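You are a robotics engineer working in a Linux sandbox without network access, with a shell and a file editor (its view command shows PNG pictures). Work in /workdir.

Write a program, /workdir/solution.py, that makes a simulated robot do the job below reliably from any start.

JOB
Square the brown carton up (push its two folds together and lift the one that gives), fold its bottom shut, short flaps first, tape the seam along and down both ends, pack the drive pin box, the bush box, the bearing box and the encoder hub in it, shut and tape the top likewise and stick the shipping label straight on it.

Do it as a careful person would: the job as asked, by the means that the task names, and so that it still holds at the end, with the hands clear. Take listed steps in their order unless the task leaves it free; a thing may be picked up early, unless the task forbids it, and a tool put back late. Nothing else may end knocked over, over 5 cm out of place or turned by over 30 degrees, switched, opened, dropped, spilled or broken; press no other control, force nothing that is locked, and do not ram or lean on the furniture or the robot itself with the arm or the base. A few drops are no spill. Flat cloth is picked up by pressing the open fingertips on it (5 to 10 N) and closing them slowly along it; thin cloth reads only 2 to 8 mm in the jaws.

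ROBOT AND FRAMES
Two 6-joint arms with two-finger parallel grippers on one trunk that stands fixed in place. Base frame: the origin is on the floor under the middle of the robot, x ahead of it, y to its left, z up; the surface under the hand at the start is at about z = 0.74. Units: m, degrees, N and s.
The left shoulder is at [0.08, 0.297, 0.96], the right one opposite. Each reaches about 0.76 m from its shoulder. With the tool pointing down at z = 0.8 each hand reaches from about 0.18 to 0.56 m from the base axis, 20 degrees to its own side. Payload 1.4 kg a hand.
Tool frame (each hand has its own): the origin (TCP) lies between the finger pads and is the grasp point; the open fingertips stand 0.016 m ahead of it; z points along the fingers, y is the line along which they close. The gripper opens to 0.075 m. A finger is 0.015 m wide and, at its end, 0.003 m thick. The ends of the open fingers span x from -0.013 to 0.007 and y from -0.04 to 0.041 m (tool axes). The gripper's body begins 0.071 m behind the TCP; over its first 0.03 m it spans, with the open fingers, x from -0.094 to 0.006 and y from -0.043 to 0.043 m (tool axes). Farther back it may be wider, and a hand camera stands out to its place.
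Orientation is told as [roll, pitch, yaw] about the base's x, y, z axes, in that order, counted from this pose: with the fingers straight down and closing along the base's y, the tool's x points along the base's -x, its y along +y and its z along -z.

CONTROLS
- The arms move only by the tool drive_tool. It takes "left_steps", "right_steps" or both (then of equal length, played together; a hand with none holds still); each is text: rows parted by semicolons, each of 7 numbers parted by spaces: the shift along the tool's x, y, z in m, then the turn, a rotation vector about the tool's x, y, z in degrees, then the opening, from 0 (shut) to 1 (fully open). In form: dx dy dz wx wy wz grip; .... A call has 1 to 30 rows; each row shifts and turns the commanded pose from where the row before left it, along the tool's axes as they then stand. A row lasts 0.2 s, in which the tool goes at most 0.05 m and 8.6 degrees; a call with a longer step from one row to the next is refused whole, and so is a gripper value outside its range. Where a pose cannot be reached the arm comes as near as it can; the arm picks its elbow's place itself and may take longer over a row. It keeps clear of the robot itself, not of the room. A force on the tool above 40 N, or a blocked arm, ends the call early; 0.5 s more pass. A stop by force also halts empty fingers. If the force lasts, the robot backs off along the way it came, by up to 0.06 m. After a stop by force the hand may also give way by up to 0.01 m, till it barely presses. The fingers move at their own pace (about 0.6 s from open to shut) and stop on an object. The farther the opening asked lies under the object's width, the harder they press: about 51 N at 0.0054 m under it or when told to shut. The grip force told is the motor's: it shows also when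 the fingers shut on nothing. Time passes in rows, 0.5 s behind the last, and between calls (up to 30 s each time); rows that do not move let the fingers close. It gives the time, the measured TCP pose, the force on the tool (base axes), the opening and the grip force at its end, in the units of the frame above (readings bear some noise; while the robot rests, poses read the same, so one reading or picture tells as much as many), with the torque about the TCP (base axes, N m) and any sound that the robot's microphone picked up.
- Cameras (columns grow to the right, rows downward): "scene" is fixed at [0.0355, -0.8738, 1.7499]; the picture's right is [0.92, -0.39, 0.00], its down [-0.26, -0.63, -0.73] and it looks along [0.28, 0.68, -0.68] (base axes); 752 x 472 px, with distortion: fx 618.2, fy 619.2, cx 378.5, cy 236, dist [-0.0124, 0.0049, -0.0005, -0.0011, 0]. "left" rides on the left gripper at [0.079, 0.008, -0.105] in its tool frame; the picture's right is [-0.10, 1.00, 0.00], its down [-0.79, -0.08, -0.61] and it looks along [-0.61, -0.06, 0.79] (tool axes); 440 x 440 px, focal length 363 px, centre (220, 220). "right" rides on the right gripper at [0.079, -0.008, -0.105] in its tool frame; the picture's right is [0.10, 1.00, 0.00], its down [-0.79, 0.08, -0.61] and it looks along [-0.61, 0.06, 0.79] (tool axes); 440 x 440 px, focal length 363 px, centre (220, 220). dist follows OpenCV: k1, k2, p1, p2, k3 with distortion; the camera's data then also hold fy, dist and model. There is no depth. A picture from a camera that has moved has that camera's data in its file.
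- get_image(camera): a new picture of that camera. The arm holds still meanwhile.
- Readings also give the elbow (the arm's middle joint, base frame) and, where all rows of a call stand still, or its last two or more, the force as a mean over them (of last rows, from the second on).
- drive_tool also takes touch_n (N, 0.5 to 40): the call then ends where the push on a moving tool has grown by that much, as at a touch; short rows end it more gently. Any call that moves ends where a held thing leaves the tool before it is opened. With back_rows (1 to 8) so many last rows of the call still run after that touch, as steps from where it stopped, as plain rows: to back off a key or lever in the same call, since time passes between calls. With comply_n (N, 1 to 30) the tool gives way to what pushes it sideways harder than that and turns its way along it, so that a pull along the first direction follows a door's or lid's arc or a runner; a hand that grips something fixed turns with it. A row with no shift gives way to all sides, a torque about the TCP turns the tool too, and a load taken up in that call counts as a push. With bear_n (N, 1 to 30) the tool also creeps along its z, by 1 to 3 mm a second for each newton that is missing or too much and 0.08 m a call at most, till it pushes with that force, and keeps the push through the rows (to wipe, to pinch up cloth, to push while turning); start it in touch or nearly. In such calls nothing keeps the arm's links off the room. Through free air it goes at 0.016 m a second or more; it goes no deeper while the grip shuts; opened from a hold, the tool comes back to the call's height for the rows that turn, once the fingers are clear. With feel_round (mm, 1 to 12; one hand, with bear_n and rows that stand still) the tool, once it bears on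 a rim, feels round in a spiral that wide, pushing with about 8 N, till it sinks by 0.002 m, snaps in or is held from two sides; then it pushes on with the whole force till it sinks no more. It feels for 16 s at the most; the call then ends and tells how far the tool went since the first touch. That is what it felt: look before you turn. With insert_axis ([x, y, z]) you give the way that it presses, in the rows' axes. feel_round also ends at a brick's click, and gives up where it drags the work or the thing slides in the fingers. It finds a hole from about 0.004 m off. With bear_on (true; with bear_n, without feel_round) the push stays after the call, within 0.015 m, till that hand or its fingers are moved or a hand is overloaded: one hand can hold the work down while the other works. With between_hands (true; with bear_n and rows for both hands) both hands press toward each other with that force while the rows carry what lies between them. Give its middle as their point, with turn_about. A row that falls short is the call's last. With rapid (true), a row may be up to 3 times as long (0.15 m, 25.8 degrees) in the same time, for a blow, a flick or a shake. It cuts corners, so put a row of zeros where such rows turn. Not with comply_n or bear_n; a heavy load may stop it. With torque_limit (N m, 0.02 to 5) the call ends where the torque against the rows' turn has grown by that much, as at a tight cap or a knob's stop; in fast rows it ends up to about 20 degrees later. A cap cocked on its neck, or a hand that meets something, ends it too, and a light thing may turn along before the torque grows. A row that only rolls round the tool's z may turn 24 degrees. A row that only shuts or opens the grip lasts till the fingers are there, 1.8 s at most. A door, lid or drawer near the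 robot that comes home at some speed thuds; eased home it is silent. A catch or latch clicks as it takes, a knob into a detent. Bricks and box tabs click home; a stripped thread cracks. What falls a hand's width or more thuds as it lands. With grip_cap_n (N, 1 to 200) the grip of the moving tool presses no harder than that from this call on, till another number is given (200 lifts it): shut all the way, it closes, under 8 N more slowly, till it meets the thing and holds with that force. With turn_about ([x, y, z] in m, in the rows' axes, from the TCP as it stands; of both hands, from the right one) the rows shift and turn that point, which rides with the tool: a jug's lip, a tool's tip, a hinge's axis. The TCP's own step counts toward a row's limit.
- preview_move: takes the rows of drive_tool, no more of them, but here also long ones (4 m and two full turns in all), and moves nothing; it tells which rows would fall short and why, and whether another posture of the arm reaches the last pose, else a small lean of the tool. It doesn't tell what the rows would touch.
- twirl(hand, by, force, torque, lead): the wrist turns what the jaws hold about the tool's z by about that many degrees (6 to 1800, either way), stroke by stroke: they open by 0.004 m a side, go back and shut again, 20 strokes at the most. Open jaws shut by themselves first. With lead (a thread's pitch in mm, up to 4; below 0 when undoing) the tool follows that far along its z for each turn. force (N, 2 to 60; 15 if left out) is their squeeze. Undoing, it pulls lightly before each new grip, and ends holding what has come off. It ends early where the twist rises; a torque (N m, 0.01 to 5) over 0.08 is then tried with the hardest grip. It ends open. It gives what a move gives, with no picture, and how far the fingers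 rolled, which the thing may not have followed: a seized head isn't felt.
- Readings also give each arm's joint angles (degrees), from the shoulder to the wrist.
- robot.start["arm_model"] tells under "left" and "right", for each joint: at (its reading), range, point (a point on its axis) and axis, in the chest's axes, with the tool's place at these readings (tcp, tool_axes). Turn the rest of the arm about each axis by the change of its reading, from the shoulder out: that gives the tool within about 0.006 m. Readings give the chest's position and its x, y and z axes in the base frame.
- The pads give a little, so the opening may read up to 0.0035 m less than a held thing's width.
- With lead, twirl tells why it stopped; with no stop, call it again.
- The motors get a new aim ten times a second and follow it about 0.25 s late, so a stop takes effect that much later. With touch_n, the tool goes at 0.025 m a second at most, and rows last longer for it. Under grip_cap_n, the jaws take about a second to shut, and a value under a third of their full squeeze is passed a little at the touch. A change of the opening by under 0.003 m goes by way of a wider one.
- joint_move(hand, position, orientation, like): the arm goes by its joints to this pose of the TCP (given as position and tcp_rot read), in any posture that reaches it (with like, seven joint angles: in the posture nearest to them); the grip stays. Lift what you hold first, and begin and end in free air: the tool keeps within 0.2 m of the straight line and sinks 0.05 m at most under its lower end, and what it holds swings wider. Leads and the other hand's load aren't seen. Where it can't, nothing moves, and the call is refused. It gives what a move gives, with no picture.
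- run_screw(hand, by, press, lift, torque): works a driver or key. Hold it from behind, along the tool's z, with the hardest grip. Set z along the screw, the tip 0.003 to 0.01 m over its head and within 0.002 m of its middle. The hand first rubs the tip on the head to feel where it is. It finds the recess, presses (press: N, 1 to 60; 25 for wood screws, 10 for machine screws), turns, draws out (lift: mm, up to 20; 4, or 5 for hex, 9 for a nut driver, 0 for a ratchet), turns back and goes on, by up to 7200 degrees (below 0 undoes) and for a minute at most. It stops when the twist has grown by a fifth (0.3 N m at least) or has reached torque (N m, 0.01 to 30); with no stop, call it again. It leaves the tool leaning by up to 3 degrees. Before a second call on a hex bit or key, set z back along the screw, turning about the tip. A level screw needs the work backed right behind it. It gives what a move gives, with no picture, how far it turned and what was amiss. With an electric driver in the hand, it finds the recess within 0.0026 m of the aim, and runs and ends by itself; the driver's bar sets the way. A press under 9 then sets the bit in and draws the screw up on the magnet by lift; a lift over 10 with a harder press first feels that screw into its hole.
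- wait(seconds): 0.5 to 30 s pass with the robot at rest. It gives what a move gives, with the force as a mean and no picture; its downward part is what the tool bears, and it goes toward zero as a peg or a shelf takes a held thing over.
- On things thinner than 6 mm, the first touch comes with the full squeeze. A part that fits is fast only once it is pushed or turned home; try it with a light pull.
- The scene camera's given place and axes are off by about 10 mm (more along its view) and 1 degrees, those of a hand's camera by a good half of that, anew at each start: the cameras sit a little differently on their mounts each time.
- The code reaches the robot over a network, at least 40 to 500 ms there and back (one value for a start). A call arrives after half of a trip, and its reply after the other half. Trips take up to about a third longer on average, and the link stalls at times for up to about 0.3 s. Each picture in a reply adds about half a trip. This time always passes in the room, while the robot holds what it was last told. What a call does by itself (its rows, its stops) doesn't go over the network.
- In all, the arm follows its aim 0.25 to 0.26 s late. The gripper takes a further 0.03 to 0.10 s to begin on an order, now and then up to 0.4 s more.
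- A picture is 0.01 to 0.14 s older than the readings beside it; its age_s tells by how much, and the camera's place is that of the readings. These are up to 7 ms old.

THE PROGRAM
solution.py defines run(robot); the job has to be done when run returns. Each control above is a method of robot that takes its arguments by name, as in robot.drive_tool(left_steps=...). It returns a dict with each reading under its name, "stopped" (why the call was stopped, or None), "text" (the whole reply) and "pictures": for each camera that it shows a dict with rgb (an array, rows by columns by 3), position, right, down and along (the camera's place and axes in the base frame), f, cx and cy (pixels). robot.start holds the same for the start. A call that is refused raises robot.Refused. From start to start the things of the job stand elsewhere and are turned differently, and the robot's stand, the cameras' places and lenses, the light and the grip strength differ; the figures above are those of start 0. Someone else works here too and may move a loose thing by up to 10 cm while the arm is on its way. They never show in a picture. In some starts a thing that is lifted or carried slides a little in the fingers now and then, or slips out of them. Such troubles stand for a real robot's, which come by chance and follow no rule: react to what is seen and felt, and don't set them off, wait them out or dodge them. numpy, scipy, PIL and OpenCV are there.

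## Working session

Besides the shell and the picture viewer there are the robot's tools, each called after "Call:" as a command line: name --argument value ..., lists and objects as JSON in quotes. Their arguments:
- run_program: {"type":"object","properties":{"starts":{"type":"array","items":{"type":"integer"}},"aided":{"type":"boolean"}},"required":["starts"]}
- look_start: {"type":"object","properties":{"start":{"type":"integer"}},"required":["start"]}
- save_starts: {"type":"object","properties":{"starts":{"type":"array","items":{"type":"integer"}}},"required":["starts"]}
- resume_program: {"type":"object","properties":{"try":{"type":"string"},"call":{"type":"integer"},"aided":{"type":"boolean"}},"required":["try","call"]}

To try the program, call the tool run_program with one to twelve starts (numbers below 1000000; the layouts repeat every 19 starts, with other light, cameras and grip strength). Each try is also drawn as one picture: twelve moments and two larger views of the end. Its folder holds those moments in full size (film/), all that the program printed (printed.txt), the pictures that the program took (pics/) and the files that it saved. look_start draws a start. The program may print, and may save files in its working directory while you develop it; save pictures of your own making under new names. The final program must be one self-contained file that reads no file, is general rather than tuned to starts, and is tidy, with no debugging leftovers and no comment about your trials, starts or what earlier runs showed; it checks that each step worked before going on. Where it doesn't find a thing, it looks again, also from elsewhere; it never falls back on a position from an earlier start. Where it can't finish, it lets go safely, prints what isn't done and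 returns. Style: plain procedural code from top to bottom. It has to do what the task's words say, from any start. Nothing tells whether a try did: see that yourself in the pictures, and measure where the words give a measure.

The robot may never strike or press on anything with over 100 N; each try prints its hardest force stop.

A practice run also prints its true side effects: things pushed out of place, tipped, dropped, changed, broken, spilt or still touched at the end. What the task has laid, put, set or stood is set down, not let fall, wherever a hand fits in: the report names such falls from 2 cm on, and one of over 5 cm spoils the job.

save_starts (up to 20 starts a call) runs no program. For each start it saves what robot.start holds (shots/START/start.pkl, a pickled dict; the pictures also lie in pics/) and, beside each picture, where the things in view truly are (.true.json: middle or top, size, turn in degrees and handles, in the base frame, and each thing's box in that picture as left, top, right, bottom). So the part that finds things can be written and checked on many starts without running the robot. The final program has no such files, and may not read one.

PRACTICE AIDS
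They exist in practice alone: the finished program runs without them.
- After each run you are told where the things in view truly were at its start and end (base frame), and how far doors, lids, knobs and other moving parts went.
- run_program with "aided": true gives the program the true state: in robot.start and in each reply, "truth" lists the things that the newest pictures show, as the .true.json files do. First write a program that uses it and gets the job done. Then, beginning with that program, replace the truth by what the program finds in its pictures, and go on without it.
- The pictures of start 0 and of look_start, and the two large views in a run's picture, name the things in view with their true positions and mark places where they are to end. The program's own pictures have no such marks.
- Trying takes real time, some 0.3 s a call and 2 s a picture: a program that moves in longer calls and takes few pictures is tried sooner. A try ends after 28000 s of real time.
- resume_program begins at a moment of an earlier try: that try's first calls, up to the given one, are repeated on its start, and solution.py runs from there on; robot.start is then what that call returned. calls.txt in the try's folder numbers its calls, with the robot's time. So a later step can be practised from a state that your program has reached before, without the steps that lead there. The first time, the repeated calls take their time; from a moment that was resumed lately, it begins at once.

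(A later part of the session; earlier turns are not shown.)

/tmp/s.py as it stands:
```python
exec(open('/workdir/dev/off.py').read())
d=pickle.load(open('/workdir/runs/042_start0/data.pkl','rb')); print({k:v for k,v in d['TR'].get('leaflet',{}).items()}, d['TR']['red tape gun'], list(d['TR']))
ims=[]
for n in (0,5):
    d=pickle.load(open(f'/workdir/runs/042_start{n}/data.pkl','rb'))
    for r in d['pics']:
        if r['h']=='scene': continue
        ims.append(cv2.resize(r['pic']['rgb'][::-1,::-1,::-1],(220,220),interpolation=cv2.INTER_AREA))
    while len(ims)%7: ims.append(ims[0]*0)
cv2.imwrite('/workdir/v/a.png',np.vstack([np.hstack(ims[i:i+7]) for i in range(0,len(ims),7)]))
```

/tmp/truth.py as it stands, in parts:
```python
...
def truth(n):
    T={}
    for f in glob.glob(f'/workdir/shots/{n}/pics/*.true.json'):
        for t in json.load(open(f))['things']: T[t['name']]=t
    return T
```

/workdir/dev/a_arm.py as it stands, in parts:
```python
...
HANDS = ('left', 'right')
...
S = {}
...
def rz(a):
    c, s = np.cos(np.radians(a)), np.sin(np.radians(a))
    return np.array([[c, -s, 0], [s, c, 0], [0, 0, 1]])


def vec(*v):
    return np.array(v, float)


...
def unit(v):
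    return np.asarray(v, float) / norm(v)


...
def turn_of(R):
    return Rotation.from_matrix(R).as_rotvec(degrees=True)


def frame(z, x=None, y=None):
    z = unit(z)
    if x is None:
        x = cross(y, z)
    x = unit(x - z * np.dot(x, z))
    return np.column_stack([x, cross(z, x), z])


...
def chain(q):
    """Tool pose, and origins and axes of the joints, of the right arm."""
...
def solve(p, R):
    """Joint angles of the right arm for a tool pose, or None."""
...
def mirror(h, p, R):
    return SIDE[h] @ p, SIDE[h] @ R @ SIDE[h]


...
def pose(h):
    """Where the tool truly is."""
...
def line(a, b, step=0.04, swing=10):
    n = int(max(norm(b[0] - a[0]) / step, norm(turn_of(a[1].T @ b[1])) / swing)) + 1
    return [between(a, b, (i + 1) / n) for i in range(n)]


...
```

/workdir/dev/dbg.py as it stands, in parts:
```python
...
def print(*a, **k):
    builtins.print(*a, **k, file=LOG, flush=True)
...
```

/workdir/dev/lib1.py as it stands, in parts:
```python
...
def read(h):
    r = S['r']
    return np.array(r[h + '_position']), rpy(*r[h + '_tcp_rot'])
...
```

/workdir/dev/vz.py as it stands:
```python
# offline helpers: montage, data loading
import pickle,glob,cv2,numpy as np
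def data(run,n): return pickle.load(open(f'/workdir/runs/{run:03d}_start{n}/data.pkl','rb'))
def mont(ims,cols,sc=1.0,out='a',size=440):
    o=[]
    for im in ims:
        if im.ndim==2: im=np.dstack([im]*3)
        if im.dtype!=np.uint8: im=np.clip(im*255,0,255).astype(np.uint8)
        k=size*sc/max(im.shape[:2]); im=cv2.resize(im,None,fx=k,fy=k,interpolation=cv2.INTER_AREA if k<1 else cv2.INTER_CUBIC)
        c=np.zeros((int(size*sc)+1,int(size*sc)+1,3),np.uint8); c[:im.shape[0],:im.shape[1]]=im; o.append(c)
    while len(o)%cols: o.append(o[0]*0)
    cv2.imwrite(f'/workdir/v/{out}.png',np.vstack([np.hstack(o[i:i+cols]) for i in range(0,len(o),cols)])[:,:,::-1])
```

View /workdir/v/a.png

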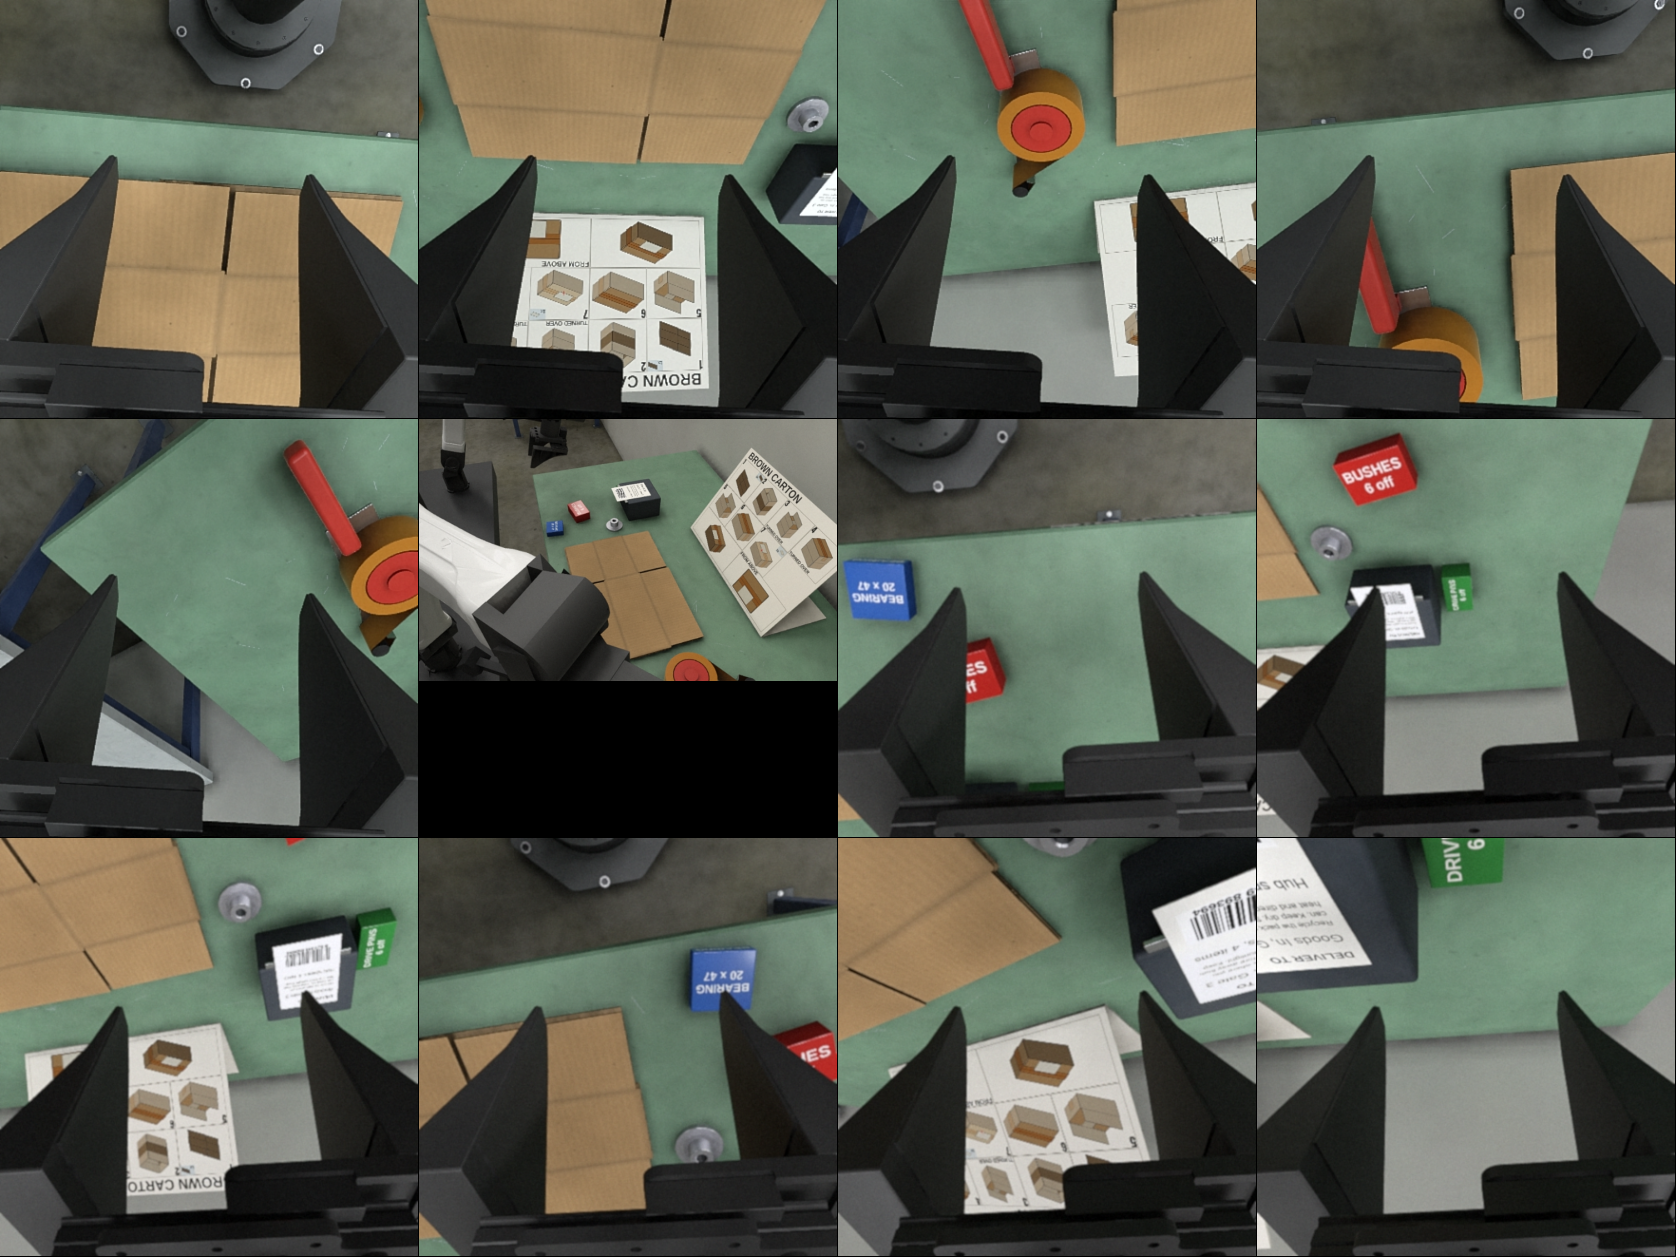

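```bash
cd /workdir; cat > dev/d_see.py <<'P'


# ---------------------------------------------------------------- seeing

MOUNT = {h: (vec(0.079, 0.008 * s, -0.105), frame(vec(-0.609, -0.06 * s, 0.791), x=vec(-0.097 * s, 0.995, 0)))
         for h, s in zip(HANDS, (1, -1))}
TIPS = np.array([(0.0056, -0.039, 0.0166), (0.0056, 0.039, 0.0166)])


def camera(view):
    """Place and axes of the camera that took a view."""
    p, R = view['pose']
    return p + R @ (MOUNT[view['hand']][0] + S['shift'][view['hand']]), R @ MOUNT[view['hand']][1]


def project(view, points):
    eye, axes = camera(view)
    c = (np.asarray(points) - eye) @ axes
    return c[..., :2] / np.maximum(c[..., 2:], 0.01) * view['f'] + view['centre']


def fit_mount(h, views):
    """How far a hand's camera sits off its given place, from where it sees the open fingertips."""
    bright = np.max([v['rgb'].max(axis=2) / np.percentile(v['rgb'].max(axis=2), 90) for v in views], axis=0)
    bright = cv2.resize(bright, None, fx=4, fy=4)
    place, axes = MOUNT[h]
    f, centre = views[0]['f'], views[0]['centre']
    seen = []
    for u, v in ((TIPS - place) @ axes)[:, :2] / ((TIPS - place) @ axes)[:, 2:] * f + centre:
        left, top = max(0, int(4 * (u - 60))), int(4 * (v - 60))
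        patch = bright[top:top + 560, left:left + 480]
        dark = patch < (np.percentile(patch, 5) + np.percentile(patch[:200], 30)) / 2
        count, parts, stats, _ = cv2.connectedComponentsWithStats(dark.astype(np.uint8))
        rows, columns = np.nonzero(parts == 1 + stats[1:, cv2.CC_STAT_AREA].argmax())
        seen.append(vec(left + columns[rows < rows.min() + 12].mean() + 0.5, top + rows.min()) / 4 - 0.5)
    rays = [axes @ unit(vec(*((uv - centre) / f), 1)) for uv in seen]
    A = [np.eye(3) - np.outer(r, r) for r in rays]
    return np.linalg.solve(sum(A), sum(a @ t for a, t in zip(A, TIPS))) - place, seen
P
cat > dev/off.py <<'P'
import numpy as np, os, itertools, pickle, glob, time, json
for f in ('a_arm','b_room','d_see','truth','vz'): exec(open('/workdir/dev/%s.py'%f).read())
S.update(room={},load={h:(0,Z) for h in HANDS},held={h:np.zeros((0,4)) for h in HANDS},shift={h:0*Z for h in HANDS})
np.set_printoptions(precision=3, suppress=True, linewidth=170)
def load42(n):
    d=data(42,n); V=[dict(hand=p['h'],tag=p['tag'],rgb=p['pic']['rgb'],pose=p['pose'],f=p['pic']['f'],centre=vec(p['pic']['cx'],p['pic']['cy'])-0.5,opening=1) for p in d['pics'] if p['h']!='scene']
    return V,d['TR']
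def corners(c,R,half): return np.array(list(itertools.product((-1,1),repeat=3)))*half@R.T+c
P
OMP_NUM_THREADS=1 timeout 100 python3 - <<'P'
exec(open('dev/off.py').read())
for n in range(19):
    T=truth(n)
    if n<10: T.update(data(42,n)['TR'])
    g=lambda k:('%.2f,%.2f,%4.0f'%(*T[k]['centre'][:2],T[k]['yaw'])) if k in T else '       -      '
    print('%2d'%n,*[g(k)+' |' for k in ('brown carton','drive pin box','bush box','bearing box','encoder hub','label feeder','red tape gun','leaflet')])
ims=[]
for n in range(10):
    V,T=load42(n)
    for h in HANDS:
        S['shift'][h],seen=fit_mount(h,[v for v in V if v['hand']==h and v['tag']=='survey']); print(n,h[0],S['shift'][h]*1000,end=' ')
    print()
    for k in (2,6):
        v=V[k]; im=cv2.resize(v['rgb'],None,fx=2,fy=2)
        for name in ('drive pin box','bush box','bearing box','label feeder','shipping label','flat'):
            if name=='flat':
                t=T['brown carton']; C=rz(t['yaw']+90); c=corners(t['centre']-0.085*C[:,1],C,vec(.1365,.205,0.002))
            elif name in T: t=T[name]; c=corners(t['centre'],rz(t['yaw']),np.array(t['size'])/2)
            cv2.polylines(im,[cv2.convexHull(((project(v,c)+.5)*2-.5).round().astype(np.int32))],True,(255,255,0),1)
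        ims.append(im[:520])
mont(ims[:12],3,1.3)
im=cv2.imread('v/a.png'); h=im.shape[0]//4; cv2.imwrite('v/a.png',np.vstack([im[i*h:i*h+340] for i in range(4)]))
P
```

```text
 0 0.34,-0.05, -71 | 0.30,0.17,  -6 | 0.25,0.31,-110 | 0.33,0.35,  -7 | 0.42,0.20,-116 | 0.53,0.15, -85 | 0.39,-0.43,  23 | 0.69,-0.19, -90 |
 1 0.34,-0.11, -86 | 0.28,0.28, -60 | 0.23,0.18, -13 | 0.34,0.17,-177 | 0.30,0.07,  71 | 0.51,0.07,-103 | 0.36,-0.50,   4 |        -       |
 2 0.38,-0.12, -90 | 0.36,0.18, -93 | 0.27,0.24, -76 | 0.27,0.13,  45 | 0.31,0.04,  57 | 0.52,0.13, -90 | 0.39,-0.51,   5 | 0.74,-0.23, -90 |
 3 0.47,-0.07, -90 | 0.61,0.27, 180 | 0.41,0.20, 102 | 0.33,0.14, -97 | 0.51,0.11,   0 | 0.62,0.18, -90 | 0.49,-0.46,   5 |        -       |
 4 0.34,-0.11, -66 | 0.38,0.17,-114 | 0.28,0.25, 103 | 0.28,0.07, -91 | 0.35,0.08, -77 | 0.54,0.09,-117 | 0.49,-0.53,   1 | 0.75,-0.15, -93 |
 5 0.35,-0.17,-102 | 0.43,0.17,  -9 | 0.34,0.25, -75 | 0.24,0.02,-173 | 0.32,0.03, 169 | 0.55,0.05, -60 | 0.41,-0.59,  -5 |        -       |
 6 0.38,-0.25, -76 | 0.39,0.14,  16 | 0.27,0.16,  57 | 0.27,-0.07, -14 | 0.42,-0.03, 110 | 0.55,-0.00,-106 | 0.43,-0.60,  14 |        -       |
 7 0.34,-0.15,-101 | 0.32,0.10, -18 | 0.31,0.21,-120 | 0.19,0.08, -55 | 0.33,0.31,-102 | 0.51,0.08, -97 | 0.33,-0.54,  14 | 0.65,-0.30, -82 |
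 8 0.41,-0.19, -88 | 0.34,0.11,  15 | 0.24,0.06,-100 | 0.30,0.21, -97 | 0.38,0.04, 172 | 0.50,0.16, -98 | 0.38,-0.61,  24 |        -       |
 9 0.46,-0.19, -72 | 0.49,0.18, 110 | 0.35,0.10,  70 | 0.33,-0.01,  98 | 0.46,0.04, 165 | 0.64,0.06,-113 | 0.55,-0.62,  -4 | 0.84,-0.38, -90 |
10 0.41,-0.12, -99 | 0.40,0.23, 159 | 0.23,0.12,  27 | 0.24,0.22, 171 | 0.40,0.13,  67 | 0.52,0.08, -90 |        -       |        -       |
11 0.42,-0.17, -90 | 0.44,0.14, 158 |        -       | 0.33,0.05,  73 | 0.41,-0.01, 113 | 0.57,0.08, -90 | 0.44,-0.56,   5 |        -       |
12 0.29,-0.19, -89 | 0.28,0.27, -41 | 0.28,0.17, -98 | 0.20,0.06, -15 | 0.31,0.07,-139 | 0.49,0.07, -91 |        -       |        -       |
13 0.42,-0.21, -90 | 0.51,0.15,  87 | 0.34,0.15, -83 | 0.35,0.00,  61 | 0.45,0.01,  35 |        -       |        -       |        -       |
14        -       | 0.43,0.20, -73 | 0.32,0.15, 154 | 0.34,0.04, -96 | 0.44,0.06,  72 |        -       |        -       |        -       |
15 0.35,-0.22, -60 |        -       | 0.36,0.02, -17 | 0.27,0.00,-162 | 0.47,0.09,  50 | 0.58,-0.08,-108 |        -       | 0.72,-0.41, -94 |
16 0.38,-0.12, -90 | 0.32,0.28, 128 | 0.24,0.15,-159 | 0.27,0.04, -92 | 0.36,0.08, -90 | 0.52,0.13, -90 |        -       |        -       |
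17 0.41,-0.10, -86 | 0.41,0.30, -95 | 0.28,0.24,-113 | 0.39,0.22,   4 | 0.34,0.13,  79 | 0.52,0.16, -99 |        -       |        -       |
18        -       | 0.24,0.10,  23 | 0.25,0.01,-156 | 0.34,0.07, 180 | 0.27,-0.08,  15 |        -       |        -       |        -       |
0 l [-3.865  2.844  5.794] 0 r [-4.23  -3.367  3.267] 
1 l [-2.922  0.481  4.372] 1 r [0.817 5.797 4.598] 
2 l [-6.793 -6.636  7.195] 2 r [-4.865 -1.234 11.298] 
3 l [-2.139 -1.721 -3.562] 3 r [-4.993 -0.313  4.346] 
4 l [ 5.074 -3.295  0.096] 4 r [-3.144  0.212 -1.46 ] 
5 l [ 0.153 -3.315 -3.81 ] 5 r [-2.388 -1.033 -3.499] 
6 l [-0.092  1.164 -2.975] 6 r [-10.909  -1.654  12.199] 
7 l [ 0.795 -6.727  2.632] 7 r [-7.528 -3.364  2.183] 
8 l [-5.398 -0.595  2.791] 8 r [ 5.762  1.399 -9.129] 
9 l [ 5.982 -8.239  3.303] 9 r [ 7.523  2.139 -3.008] 
```

View /workdir/v/a.png

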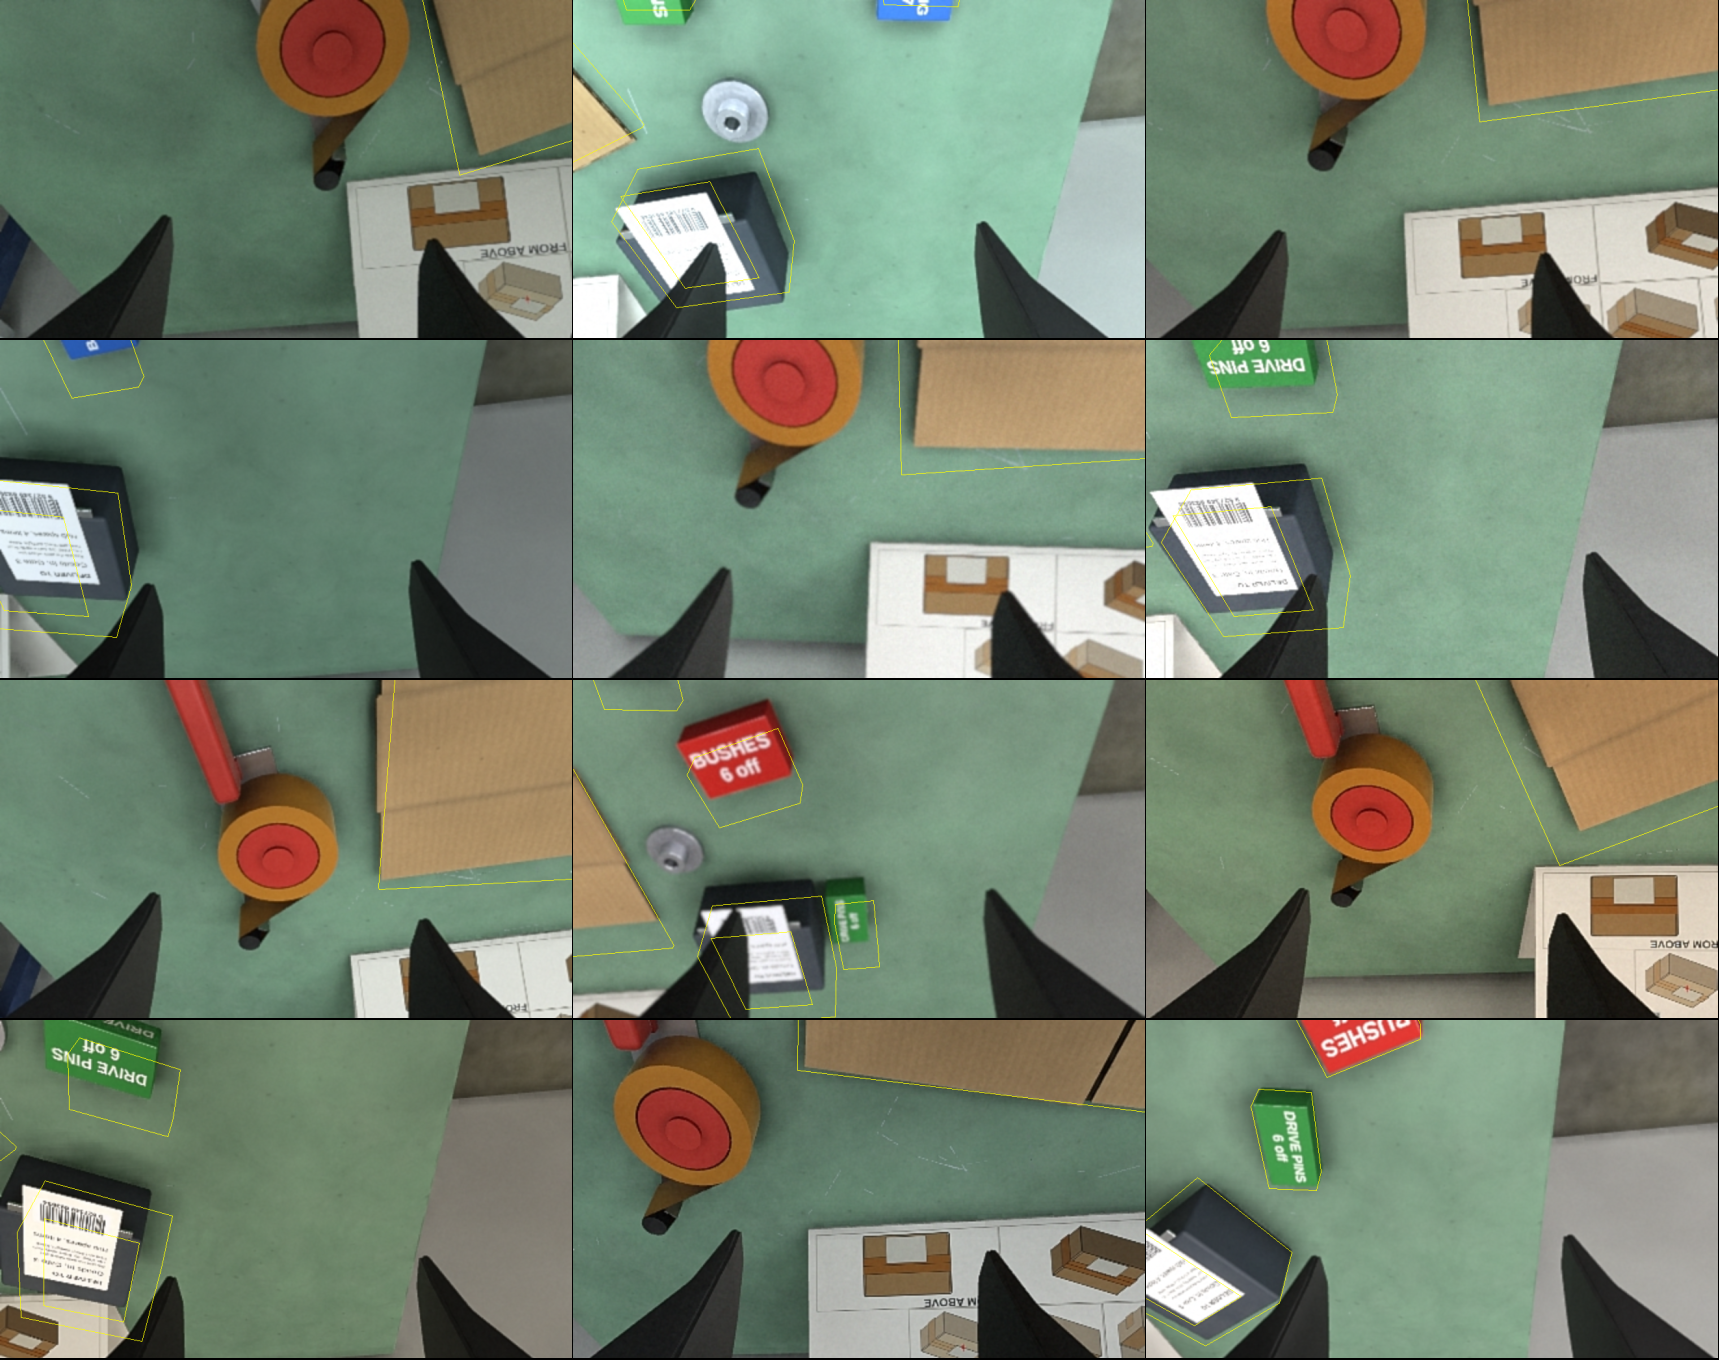

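```bash
cd /workdir; OMP_NUM_THREADS=1 timeout 100 python3 - <<'P'
exec(open('dev/off.py').read())
for n in (0,2,3,5):
    d=data(42,n)
    for k in (1,2,7,8):
        p=d['pics'][k]; h=p['h']; pr,Rr=mirror(h,*chain(p['q'][h])[:2]); c=p['pic']
        Rc=np.column_stack([c['right'],c['down'],c['along']])
        print(n,h[0],((c['position']-pr)@Rr-MOUNT[h][0])*1000,turn_of(Rr.T@Rc@MOUNT[h][1].T),c['age_s'],c['f'],p['q'][h].round(1))
P
cat dev/id6.py | head -70
```

```text
0 r [ 0.297 -1.39  -0.044] [ 0.335 -0.127 -0.092] 0.086 363.0 [21.5  7.8 79.1 77.4 92.6 17.6]
0 r [ 0.385 -2.732 -0.054] [-0.022  0.028 -0.341] 0.095 363.0 [-22.7   5.6  81.6  76.7  87.9 -10.6]
0 l [ 0.225 -0.345  0.296] [ 0.092 -0.227  0.004] 0.086 363.0 [ 0.2 -1.3 91.5 77.  90.3 -0.3]
0 l [ 0.427 -1.35   0.468] [-0.153  0.184 -0.141] 0.082 363.0 [31.3 14.  71.6 77.7 94.6 19.3]
2 r [-1.06  -0.858  0.341] [ 0.237 -0.211 -0.107] 0.018 363.0 [21.7  7.7 79.3 77.5 92.7 17.9]
2 r [-1.081  0.021  0.424] [ 0.013 -0.055 -0.079] 0.046 363.0 [-22.9   5.8  81.3  76.8  87.6 -11. ]
2 l [-0.252 -0.596 -0.114] [-0.012 -0.26   0.043] 0.033 363.0 [ 0.2 -1.5 92.4 76.5 90.6 -0.2]
2 l [ 0.216 -0.528 -0.023] [-0.125 -0.004 -0.093] 0.031 363.0 [31.4 14.3 70.9 78.3 94.7 19.6]
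3 r [-1.018  0.362  0.524] [ 0.012 -0.139 -0.126] 0.043 363.0 [21.7  7.7 79.3 77.3 92.7 18. ]
3 r [-0.516 -0.357  0.414] [-0.154  0.027 -0.21 ] 0.047 363.0 [-22.6   5.7  81.7  76.4  88.1 -10.5]
3 l [-0.465 -0.115 -0.098] [-0.075 -0.096 -0.018] 0.019 363.0 [ 0.  -1.3 91.7 76.9 90.1 -0.8]
3 l [-0.154 -0.973 -0.051] [-0.273  0.085 -0.319] 0.043 363.0 [31.2 14.5 71.2 78.1 94.5 19.3]
5 r [-1.61  -0.202  0.246] [ 0.15  -0.201 -0.109] 0.035 363.0 [21.4  7.5 80.  77.1 92.4 17.8]
5 r [-1.16  -1.092  0.438] [-0.079 -0.015 -0.375] 0.019 363.0 [-22.8   5.5  82.3  76.2  87.9 -10.4]
5 l [-0.052 -0.248  0.599] [ 0.031 -0.173 -0.075] 0.024 363.0 [ 0.3 -1.6 91.6 77.2 90.7  0. ]
5 l [-0.316 -0.753 -0.257] [-0.149 -0.083 -0.274] 0.025 363.0 [31.6 14.1 71.9 77.5 94.8 19.6]
import sys; MODE=sys.argv[1] if len(sys.argv)>1 else 'gb'; sys.argv=['x']
exec(open('/workdir/dev/cal.py').read().split("if __name__")[0])
s=open('dev/cal2.py').read(); exec(s[s.index('def boxes'):s.index('keys=')]); exec(s[s.index('def pts'):s.index('z=np.r_')])
views=pickle.load(open('dev/views.pkl','rb')); QM=np.array([0,10,110,40,90,0]); NP=44
def Phi(d):
    F=np.zeros((11,NP)); x=(d['q']-QM)/90
    F[:6,:36]=np.hstack([np.diag(v) for v in (np.ones(6),x,d['tau'],np.tanh(d['tau']/0.05),d['dir'],x*x)]); F[6:,36:41]=np.eye(5); return F
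def pose(h,q,u):
    p,R,_=fk('right',q+u[:6]); B=rx(u[9])@ry(u[10]); o=np.array([.06,-.3,.9]); p=o+B@(p-o)+u[6:9]/1000; R=B@R
    return (MIR@p,MIR@R@MIR) if h=='left' else (p,R)
def cam_of(d,u):
    p0,Q0,_=fk(d['h'],d['q']); p,Q=pose(d['h'],d['q'],u); c=d['cam']; D=Q@Q0.T; m=u[11:17]
    Rn=D@np.column_stack([c['right'],c['down'],c['along']])@Rot.from_rotvec(np.radians(m[3:])).as_matrix()
    return dict(c,position=p+D@(c['position']-p0)+Q@m[:3]/1000,right=Rn[:,0],down=Rn[:,1],along=Rn[:,2])
arms=sorted(set(v['arm'] for v in views)); NA=len(arms); segs=sorted(set(v['seg'] for v in views if 'seg' in v))
iS=np.arange(NP); iH={'left':NP+iS,'right':2*NP+iS}; iA={a:3*NP+(NP+6)*i+np.arange(NP+6) for i,a in enumerate(arms)}; iG=3*NP+(NP+6)*NA+np.arange(5); iP={j:iG[-1]+1+6*k+np.arange(6) for k,j in enumerate(segs)}; N=iP[segs[-1]][-1]+1
def resid(v,u):
    d=v['d']
    if v['kind']=='im': return ((project(cam_of(d,u),pts(v['a'],boxes(v['T'],u[17:22])))-v['t'])*v['o'][:,3:5]).sum(1)/2.0
    if v['kind']=='tip':
        p,Q=pose(d['h'],d['q'],u); return (project(cam_of(d,u),p+np.array([[0.0056,s*0.039,0.0166] for s in (-1,1)])@Q.T)-v['t']).ravel()/1.5
    p,R=pose('right',d['q'],u); n=len(d['P']); return ((p+u[11:11+3*n].reshape(n,3)@R.T/1000)-d['P']).ravel()*1000/0.45
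def design(v):
    F=Phi(v['d']); n=17 if v['kind']=='pt' else 22; A=np.zeros((n,N)); A[:11,iS]=F; A[:11,iA[v['arm']][:NP]]=F; A[:11,iH[v['arm'][1]]]=F
    if v['kind']=='pt': A[11:17,iP[v['seg']]]=np.eye(6)
    else: A[11:17,iA[v['arm']][NP:]]=np.eye(6); A[17:,iG]=np.eye(5)
    return A
z=np.zeros(N); z[:6]=[-.5,1.3,-1,1.8,-.2,-.5]; z[iG]=[1.5,2,3,0,-2.5]
for v in views: v['A']=design(v); v['nu']=np.zeros(6)
use=np.r_[[1]*6,[1 if 'g' in MODE else 1e-4]*6,[1]*18,[1 if 'q' in MODE else 1e-4]*6,[1 if 'b' in MODE else 1e-4]*5,[1e-4]*3]
s0=np.r_[[3]*6,[2]*6,[.001,.3,.3,1.5,2,2],[.001,1,1,1,1,1],[.3]*6,[1]*6,5,5,5,1,1,1,1,1]*use
sh=np.r_[[.6]*6,[.5]*6,[.001,.01,.01,.05,.1,.1],[.001]+[.05]*5,[.01]*6,[.3]*6,4,4,4,.6,.6,1,1,1]*use
def prior(sa): return np.r_[s0,sh,sh,np.tile(np.r_[sa,[7,4,8],[.6]*3],NA),[3]*5,[100]*6*len(segs)]
sa=np.r_[[.3]*6,[.1]*6,[.001,.01,.02,.1,.1,.1],[.001]+[.05]*5,[.02]*6,[.02]*6,1,1,1,.1,.1,1,1,1]*use; nz=np.array([.1,.1,.1,.15,.15,.2])
for it in range(12):
    if it<4:
      for v in views:
        u=v['A']@z; u[:6]+=v['nu']; r=resid(v,u); J=np.column_stack([(resid(v,u+0.01*e)-r)/0.01 for e in np.eye(len(u))]); w=np.ones(len(r)) if v['kind']!='im' or it<1 else 1/np.sqrt(1+(r*2)**2)
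        v['J'],v['r0']=J*w[:,None],(r-J@u)*w
    sg=prior(sa); H=np.diag(1/sg**2); g=np.zeros(N); c0=0
    for v in views:
        J,r0=v['J'],v['r0']; Jn=J[:,:6]; v['K']=np.linalg.inv(Jn.T@Jn+np.diag(1/nz**2)); JJ=J.T@Jn; k=np.nonzero(v['A'].any(0))[0]; A=v['A'][:,k]
        H[np.ix_(k,k)]+=A.T@(J.T@J-JJ@v['K']@JJ.T)@A; g[k]+=A.T@(J.T@r0-JJ@v['K']@Jn.T@r0); c0+=r0@r0-(r0@Jn)@v['K']@(Jn.T@r0)-np.linalg.slogdet(v['K'])[1]+2*np.log(nz).sum()
    C=np.linalg.inv(H*np.outer(sg,sg))*np.outer(sg,sg); z=-C@g; ev=c0+g@z+np.linalg.slogdet(H*np.outer(sg,sg))[1]
    for v in views: v['nu']=-v['K']@v['J'][:,:6].T@(v['J']@v['A']@z+v['r0'])
    if it>=3:
        sa=np.maximum(1e-6,np.sqrt(np.mean([z[iA[a][:NP]]**2+np.diag(C)[iA[a][:NP]] for a in arms],0)))
        nz=np.sqrt(np.mean([v['nu']**2+np.diag(v['K']) for v in views if v['kind']!='tip'],0))
print(MODE,'-2logev %.0f'%ev,'nz',nz.round(2),'geom',z[iG].round(1))
for h in iH: x=z[iS]+z[iH[h]]; print(h); print(x[:36].reshape(6,6).round(2),x[36:41].round(2))
print('per-start sd',sa[:12].round(2),sa[36:41].round(2))
for a in arms: print(a,z[iA[a][:6]].round(2),z[iA[a][NP:]].round(1),'res',[round(float(np.sqrt(np.mean(np.concatenate([(v['J']@v['A']@z+v['r0']) for v in views if v['arm']==a and v['kind']==k]+[[0]])**2))),2) for k in('im','pt')])
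pickle.dump({a:np.r_[z[iS]+z[iH[a[1]]]+z[iA[a][:NP]],z[iA[a][NP:]]] for a in arms}|{h:z[iS]+z[iH[h]] for h in iH},open('dev/cal3.pkl','wb'))
```

```bash
cd /workdir
OMP_NUM_THREADS=1 timeout 200 python3 - <<'P'
exec(open('dev/off.py').read())
print(cv2.__version__)
Hs={h:np.zeros((300,400)) for h in HANDS}; col=np.zeros((300,400,3)); cnt=np.zeros((300,400))
for n in range(10):
    V,T=load42(n); out=[]
    for v in V:
        im=cv2.GaussianBlur(v['rgb'].astype(np.float32),(0,0),0.8); l=np.log(im+6); a=l[...,0]-l[...,1]; b=l[...,1]-l[...,2]
        g=(a<-0.12)&(a>-0.5)&(b>-0.1)&(b<0.4)&(im[...,1]>60)
        a0,b0,v0=np.median(a[g]),np.median(b[g]),np.median(im[...,1][g]); out.append('%.2f,%.2f,%3.0f'%(a0,b0,v0))
        ok=(im.max(2)>0.4*v0)
        i=np.clip(((b-b0)[ok]*120+150).astype(int),0,299); j=np.clip(((a-a0)[ok]*110+130).astype(int),0,399)
        np.add.at(cnt,(i,j),1); np.add.at(col,(i,j),im[ok])
    print(n,*[out[k] for k in (0,1,2,5,6,7,10)],sep=' | ')
im=(col/np.maximum(cnt,1)[...,None]/255)*np.clip(np.log10(cnt+1)/3,0,1)[...,None]**1.5*1.3
im=np.clip(im,0,1); im=cv2.resize(im,None,fx=3,fy=3,interpolation=cv2.INTER_NEAREST)
for x in np.arange(-1,2.5,.5): cv2.line(im,(int((x*110+130)*3),0),(int((x*110+130)*3),900),(.5,.5,0),1)
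for y in np.arange(-1,1.3,.5): cv2.line(im,(0,int((y*120+150)*3)),(1200,int((y*120+150)*3)),(.5,.5,0),1)
cv2.imwrite('v/a.png',(im[:,:,::-1]*255).astype(np.uint8))
P
```

```text
4.12.0
0 | -0.24,0.15,123 | -0.27,0.18,113 | -0.27,0.18,111 | -0.27,0.12,203 | -0.29,0.13,195 | -0.30,0.14,181 | -0.28,0.12,174
1 | -0.20,0.17,118 | -0.21,0.18,135 | -0.21,0.18,130 | -0.25,0.13,125 | -0.27,0.14,125 | -0.27,0.15,125 | -0.26,0.14,119
2 | -0.22,0.12,136 | -0.24,0.14,148 | -0.24,0.14,149 | -0.20,0.14,152 | -0.22,0.15,169 | -0.22,0.15,169 | -0.22,0.15,152
3 | -0.22,0.14,159 | -0.24,0.16,140 | -0.24,0.16,136 | -0.20,0.15,142 | -0.21,0.16,144 | -0.21,0.16,141 | -0.22,0.16,144
4 | -0.14,0.21,122 | -0.17,0.23,122 | -0.17,0.23,135 | -0.16,0.21,133 | -0.18,0.22,130 | -0.18,0.22,138 | -0.18,0.23,112
5 | -0.23,0.13, 94 | -0.24,0.14,124 | -0.24,0.15,117 | -0.18,0.15,167 | -0.20,0.16,160 | -0.20,0.16,152 | -0.20,0.16,152
6 | -0.16,0.17,121 | -0.18,0.19,137 | -0.18,0.19,142 | -0.15,0.19,126 | -0.17,0.21,130 | -0.17,0.21,130 | -0.17,0.21,133
7 | -0.14,0.24,122 | -0.14,0.24,129 | -0.14,0.25,128 | -0.20,0.18,135 | -0.21,0.20,139 | -0.22,0.20,127 | -0.22,0.20,113
8 | -0.18,0.22,149 | -0.21,0.24,164 | -0.21,0.25,141 | -0.18,0.22,129 | -0.20,0.23,136 | -0.20,0.24,131 | -0.20,0.24,121
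9 | -0.27,0.13,121 | -0.28,0.14,118 | -0.28,0.15,117 | -0.24,0.11,122 | -0.25,0.11,135 | -0.25,0.11,129 | -0.26,0.12,128
```

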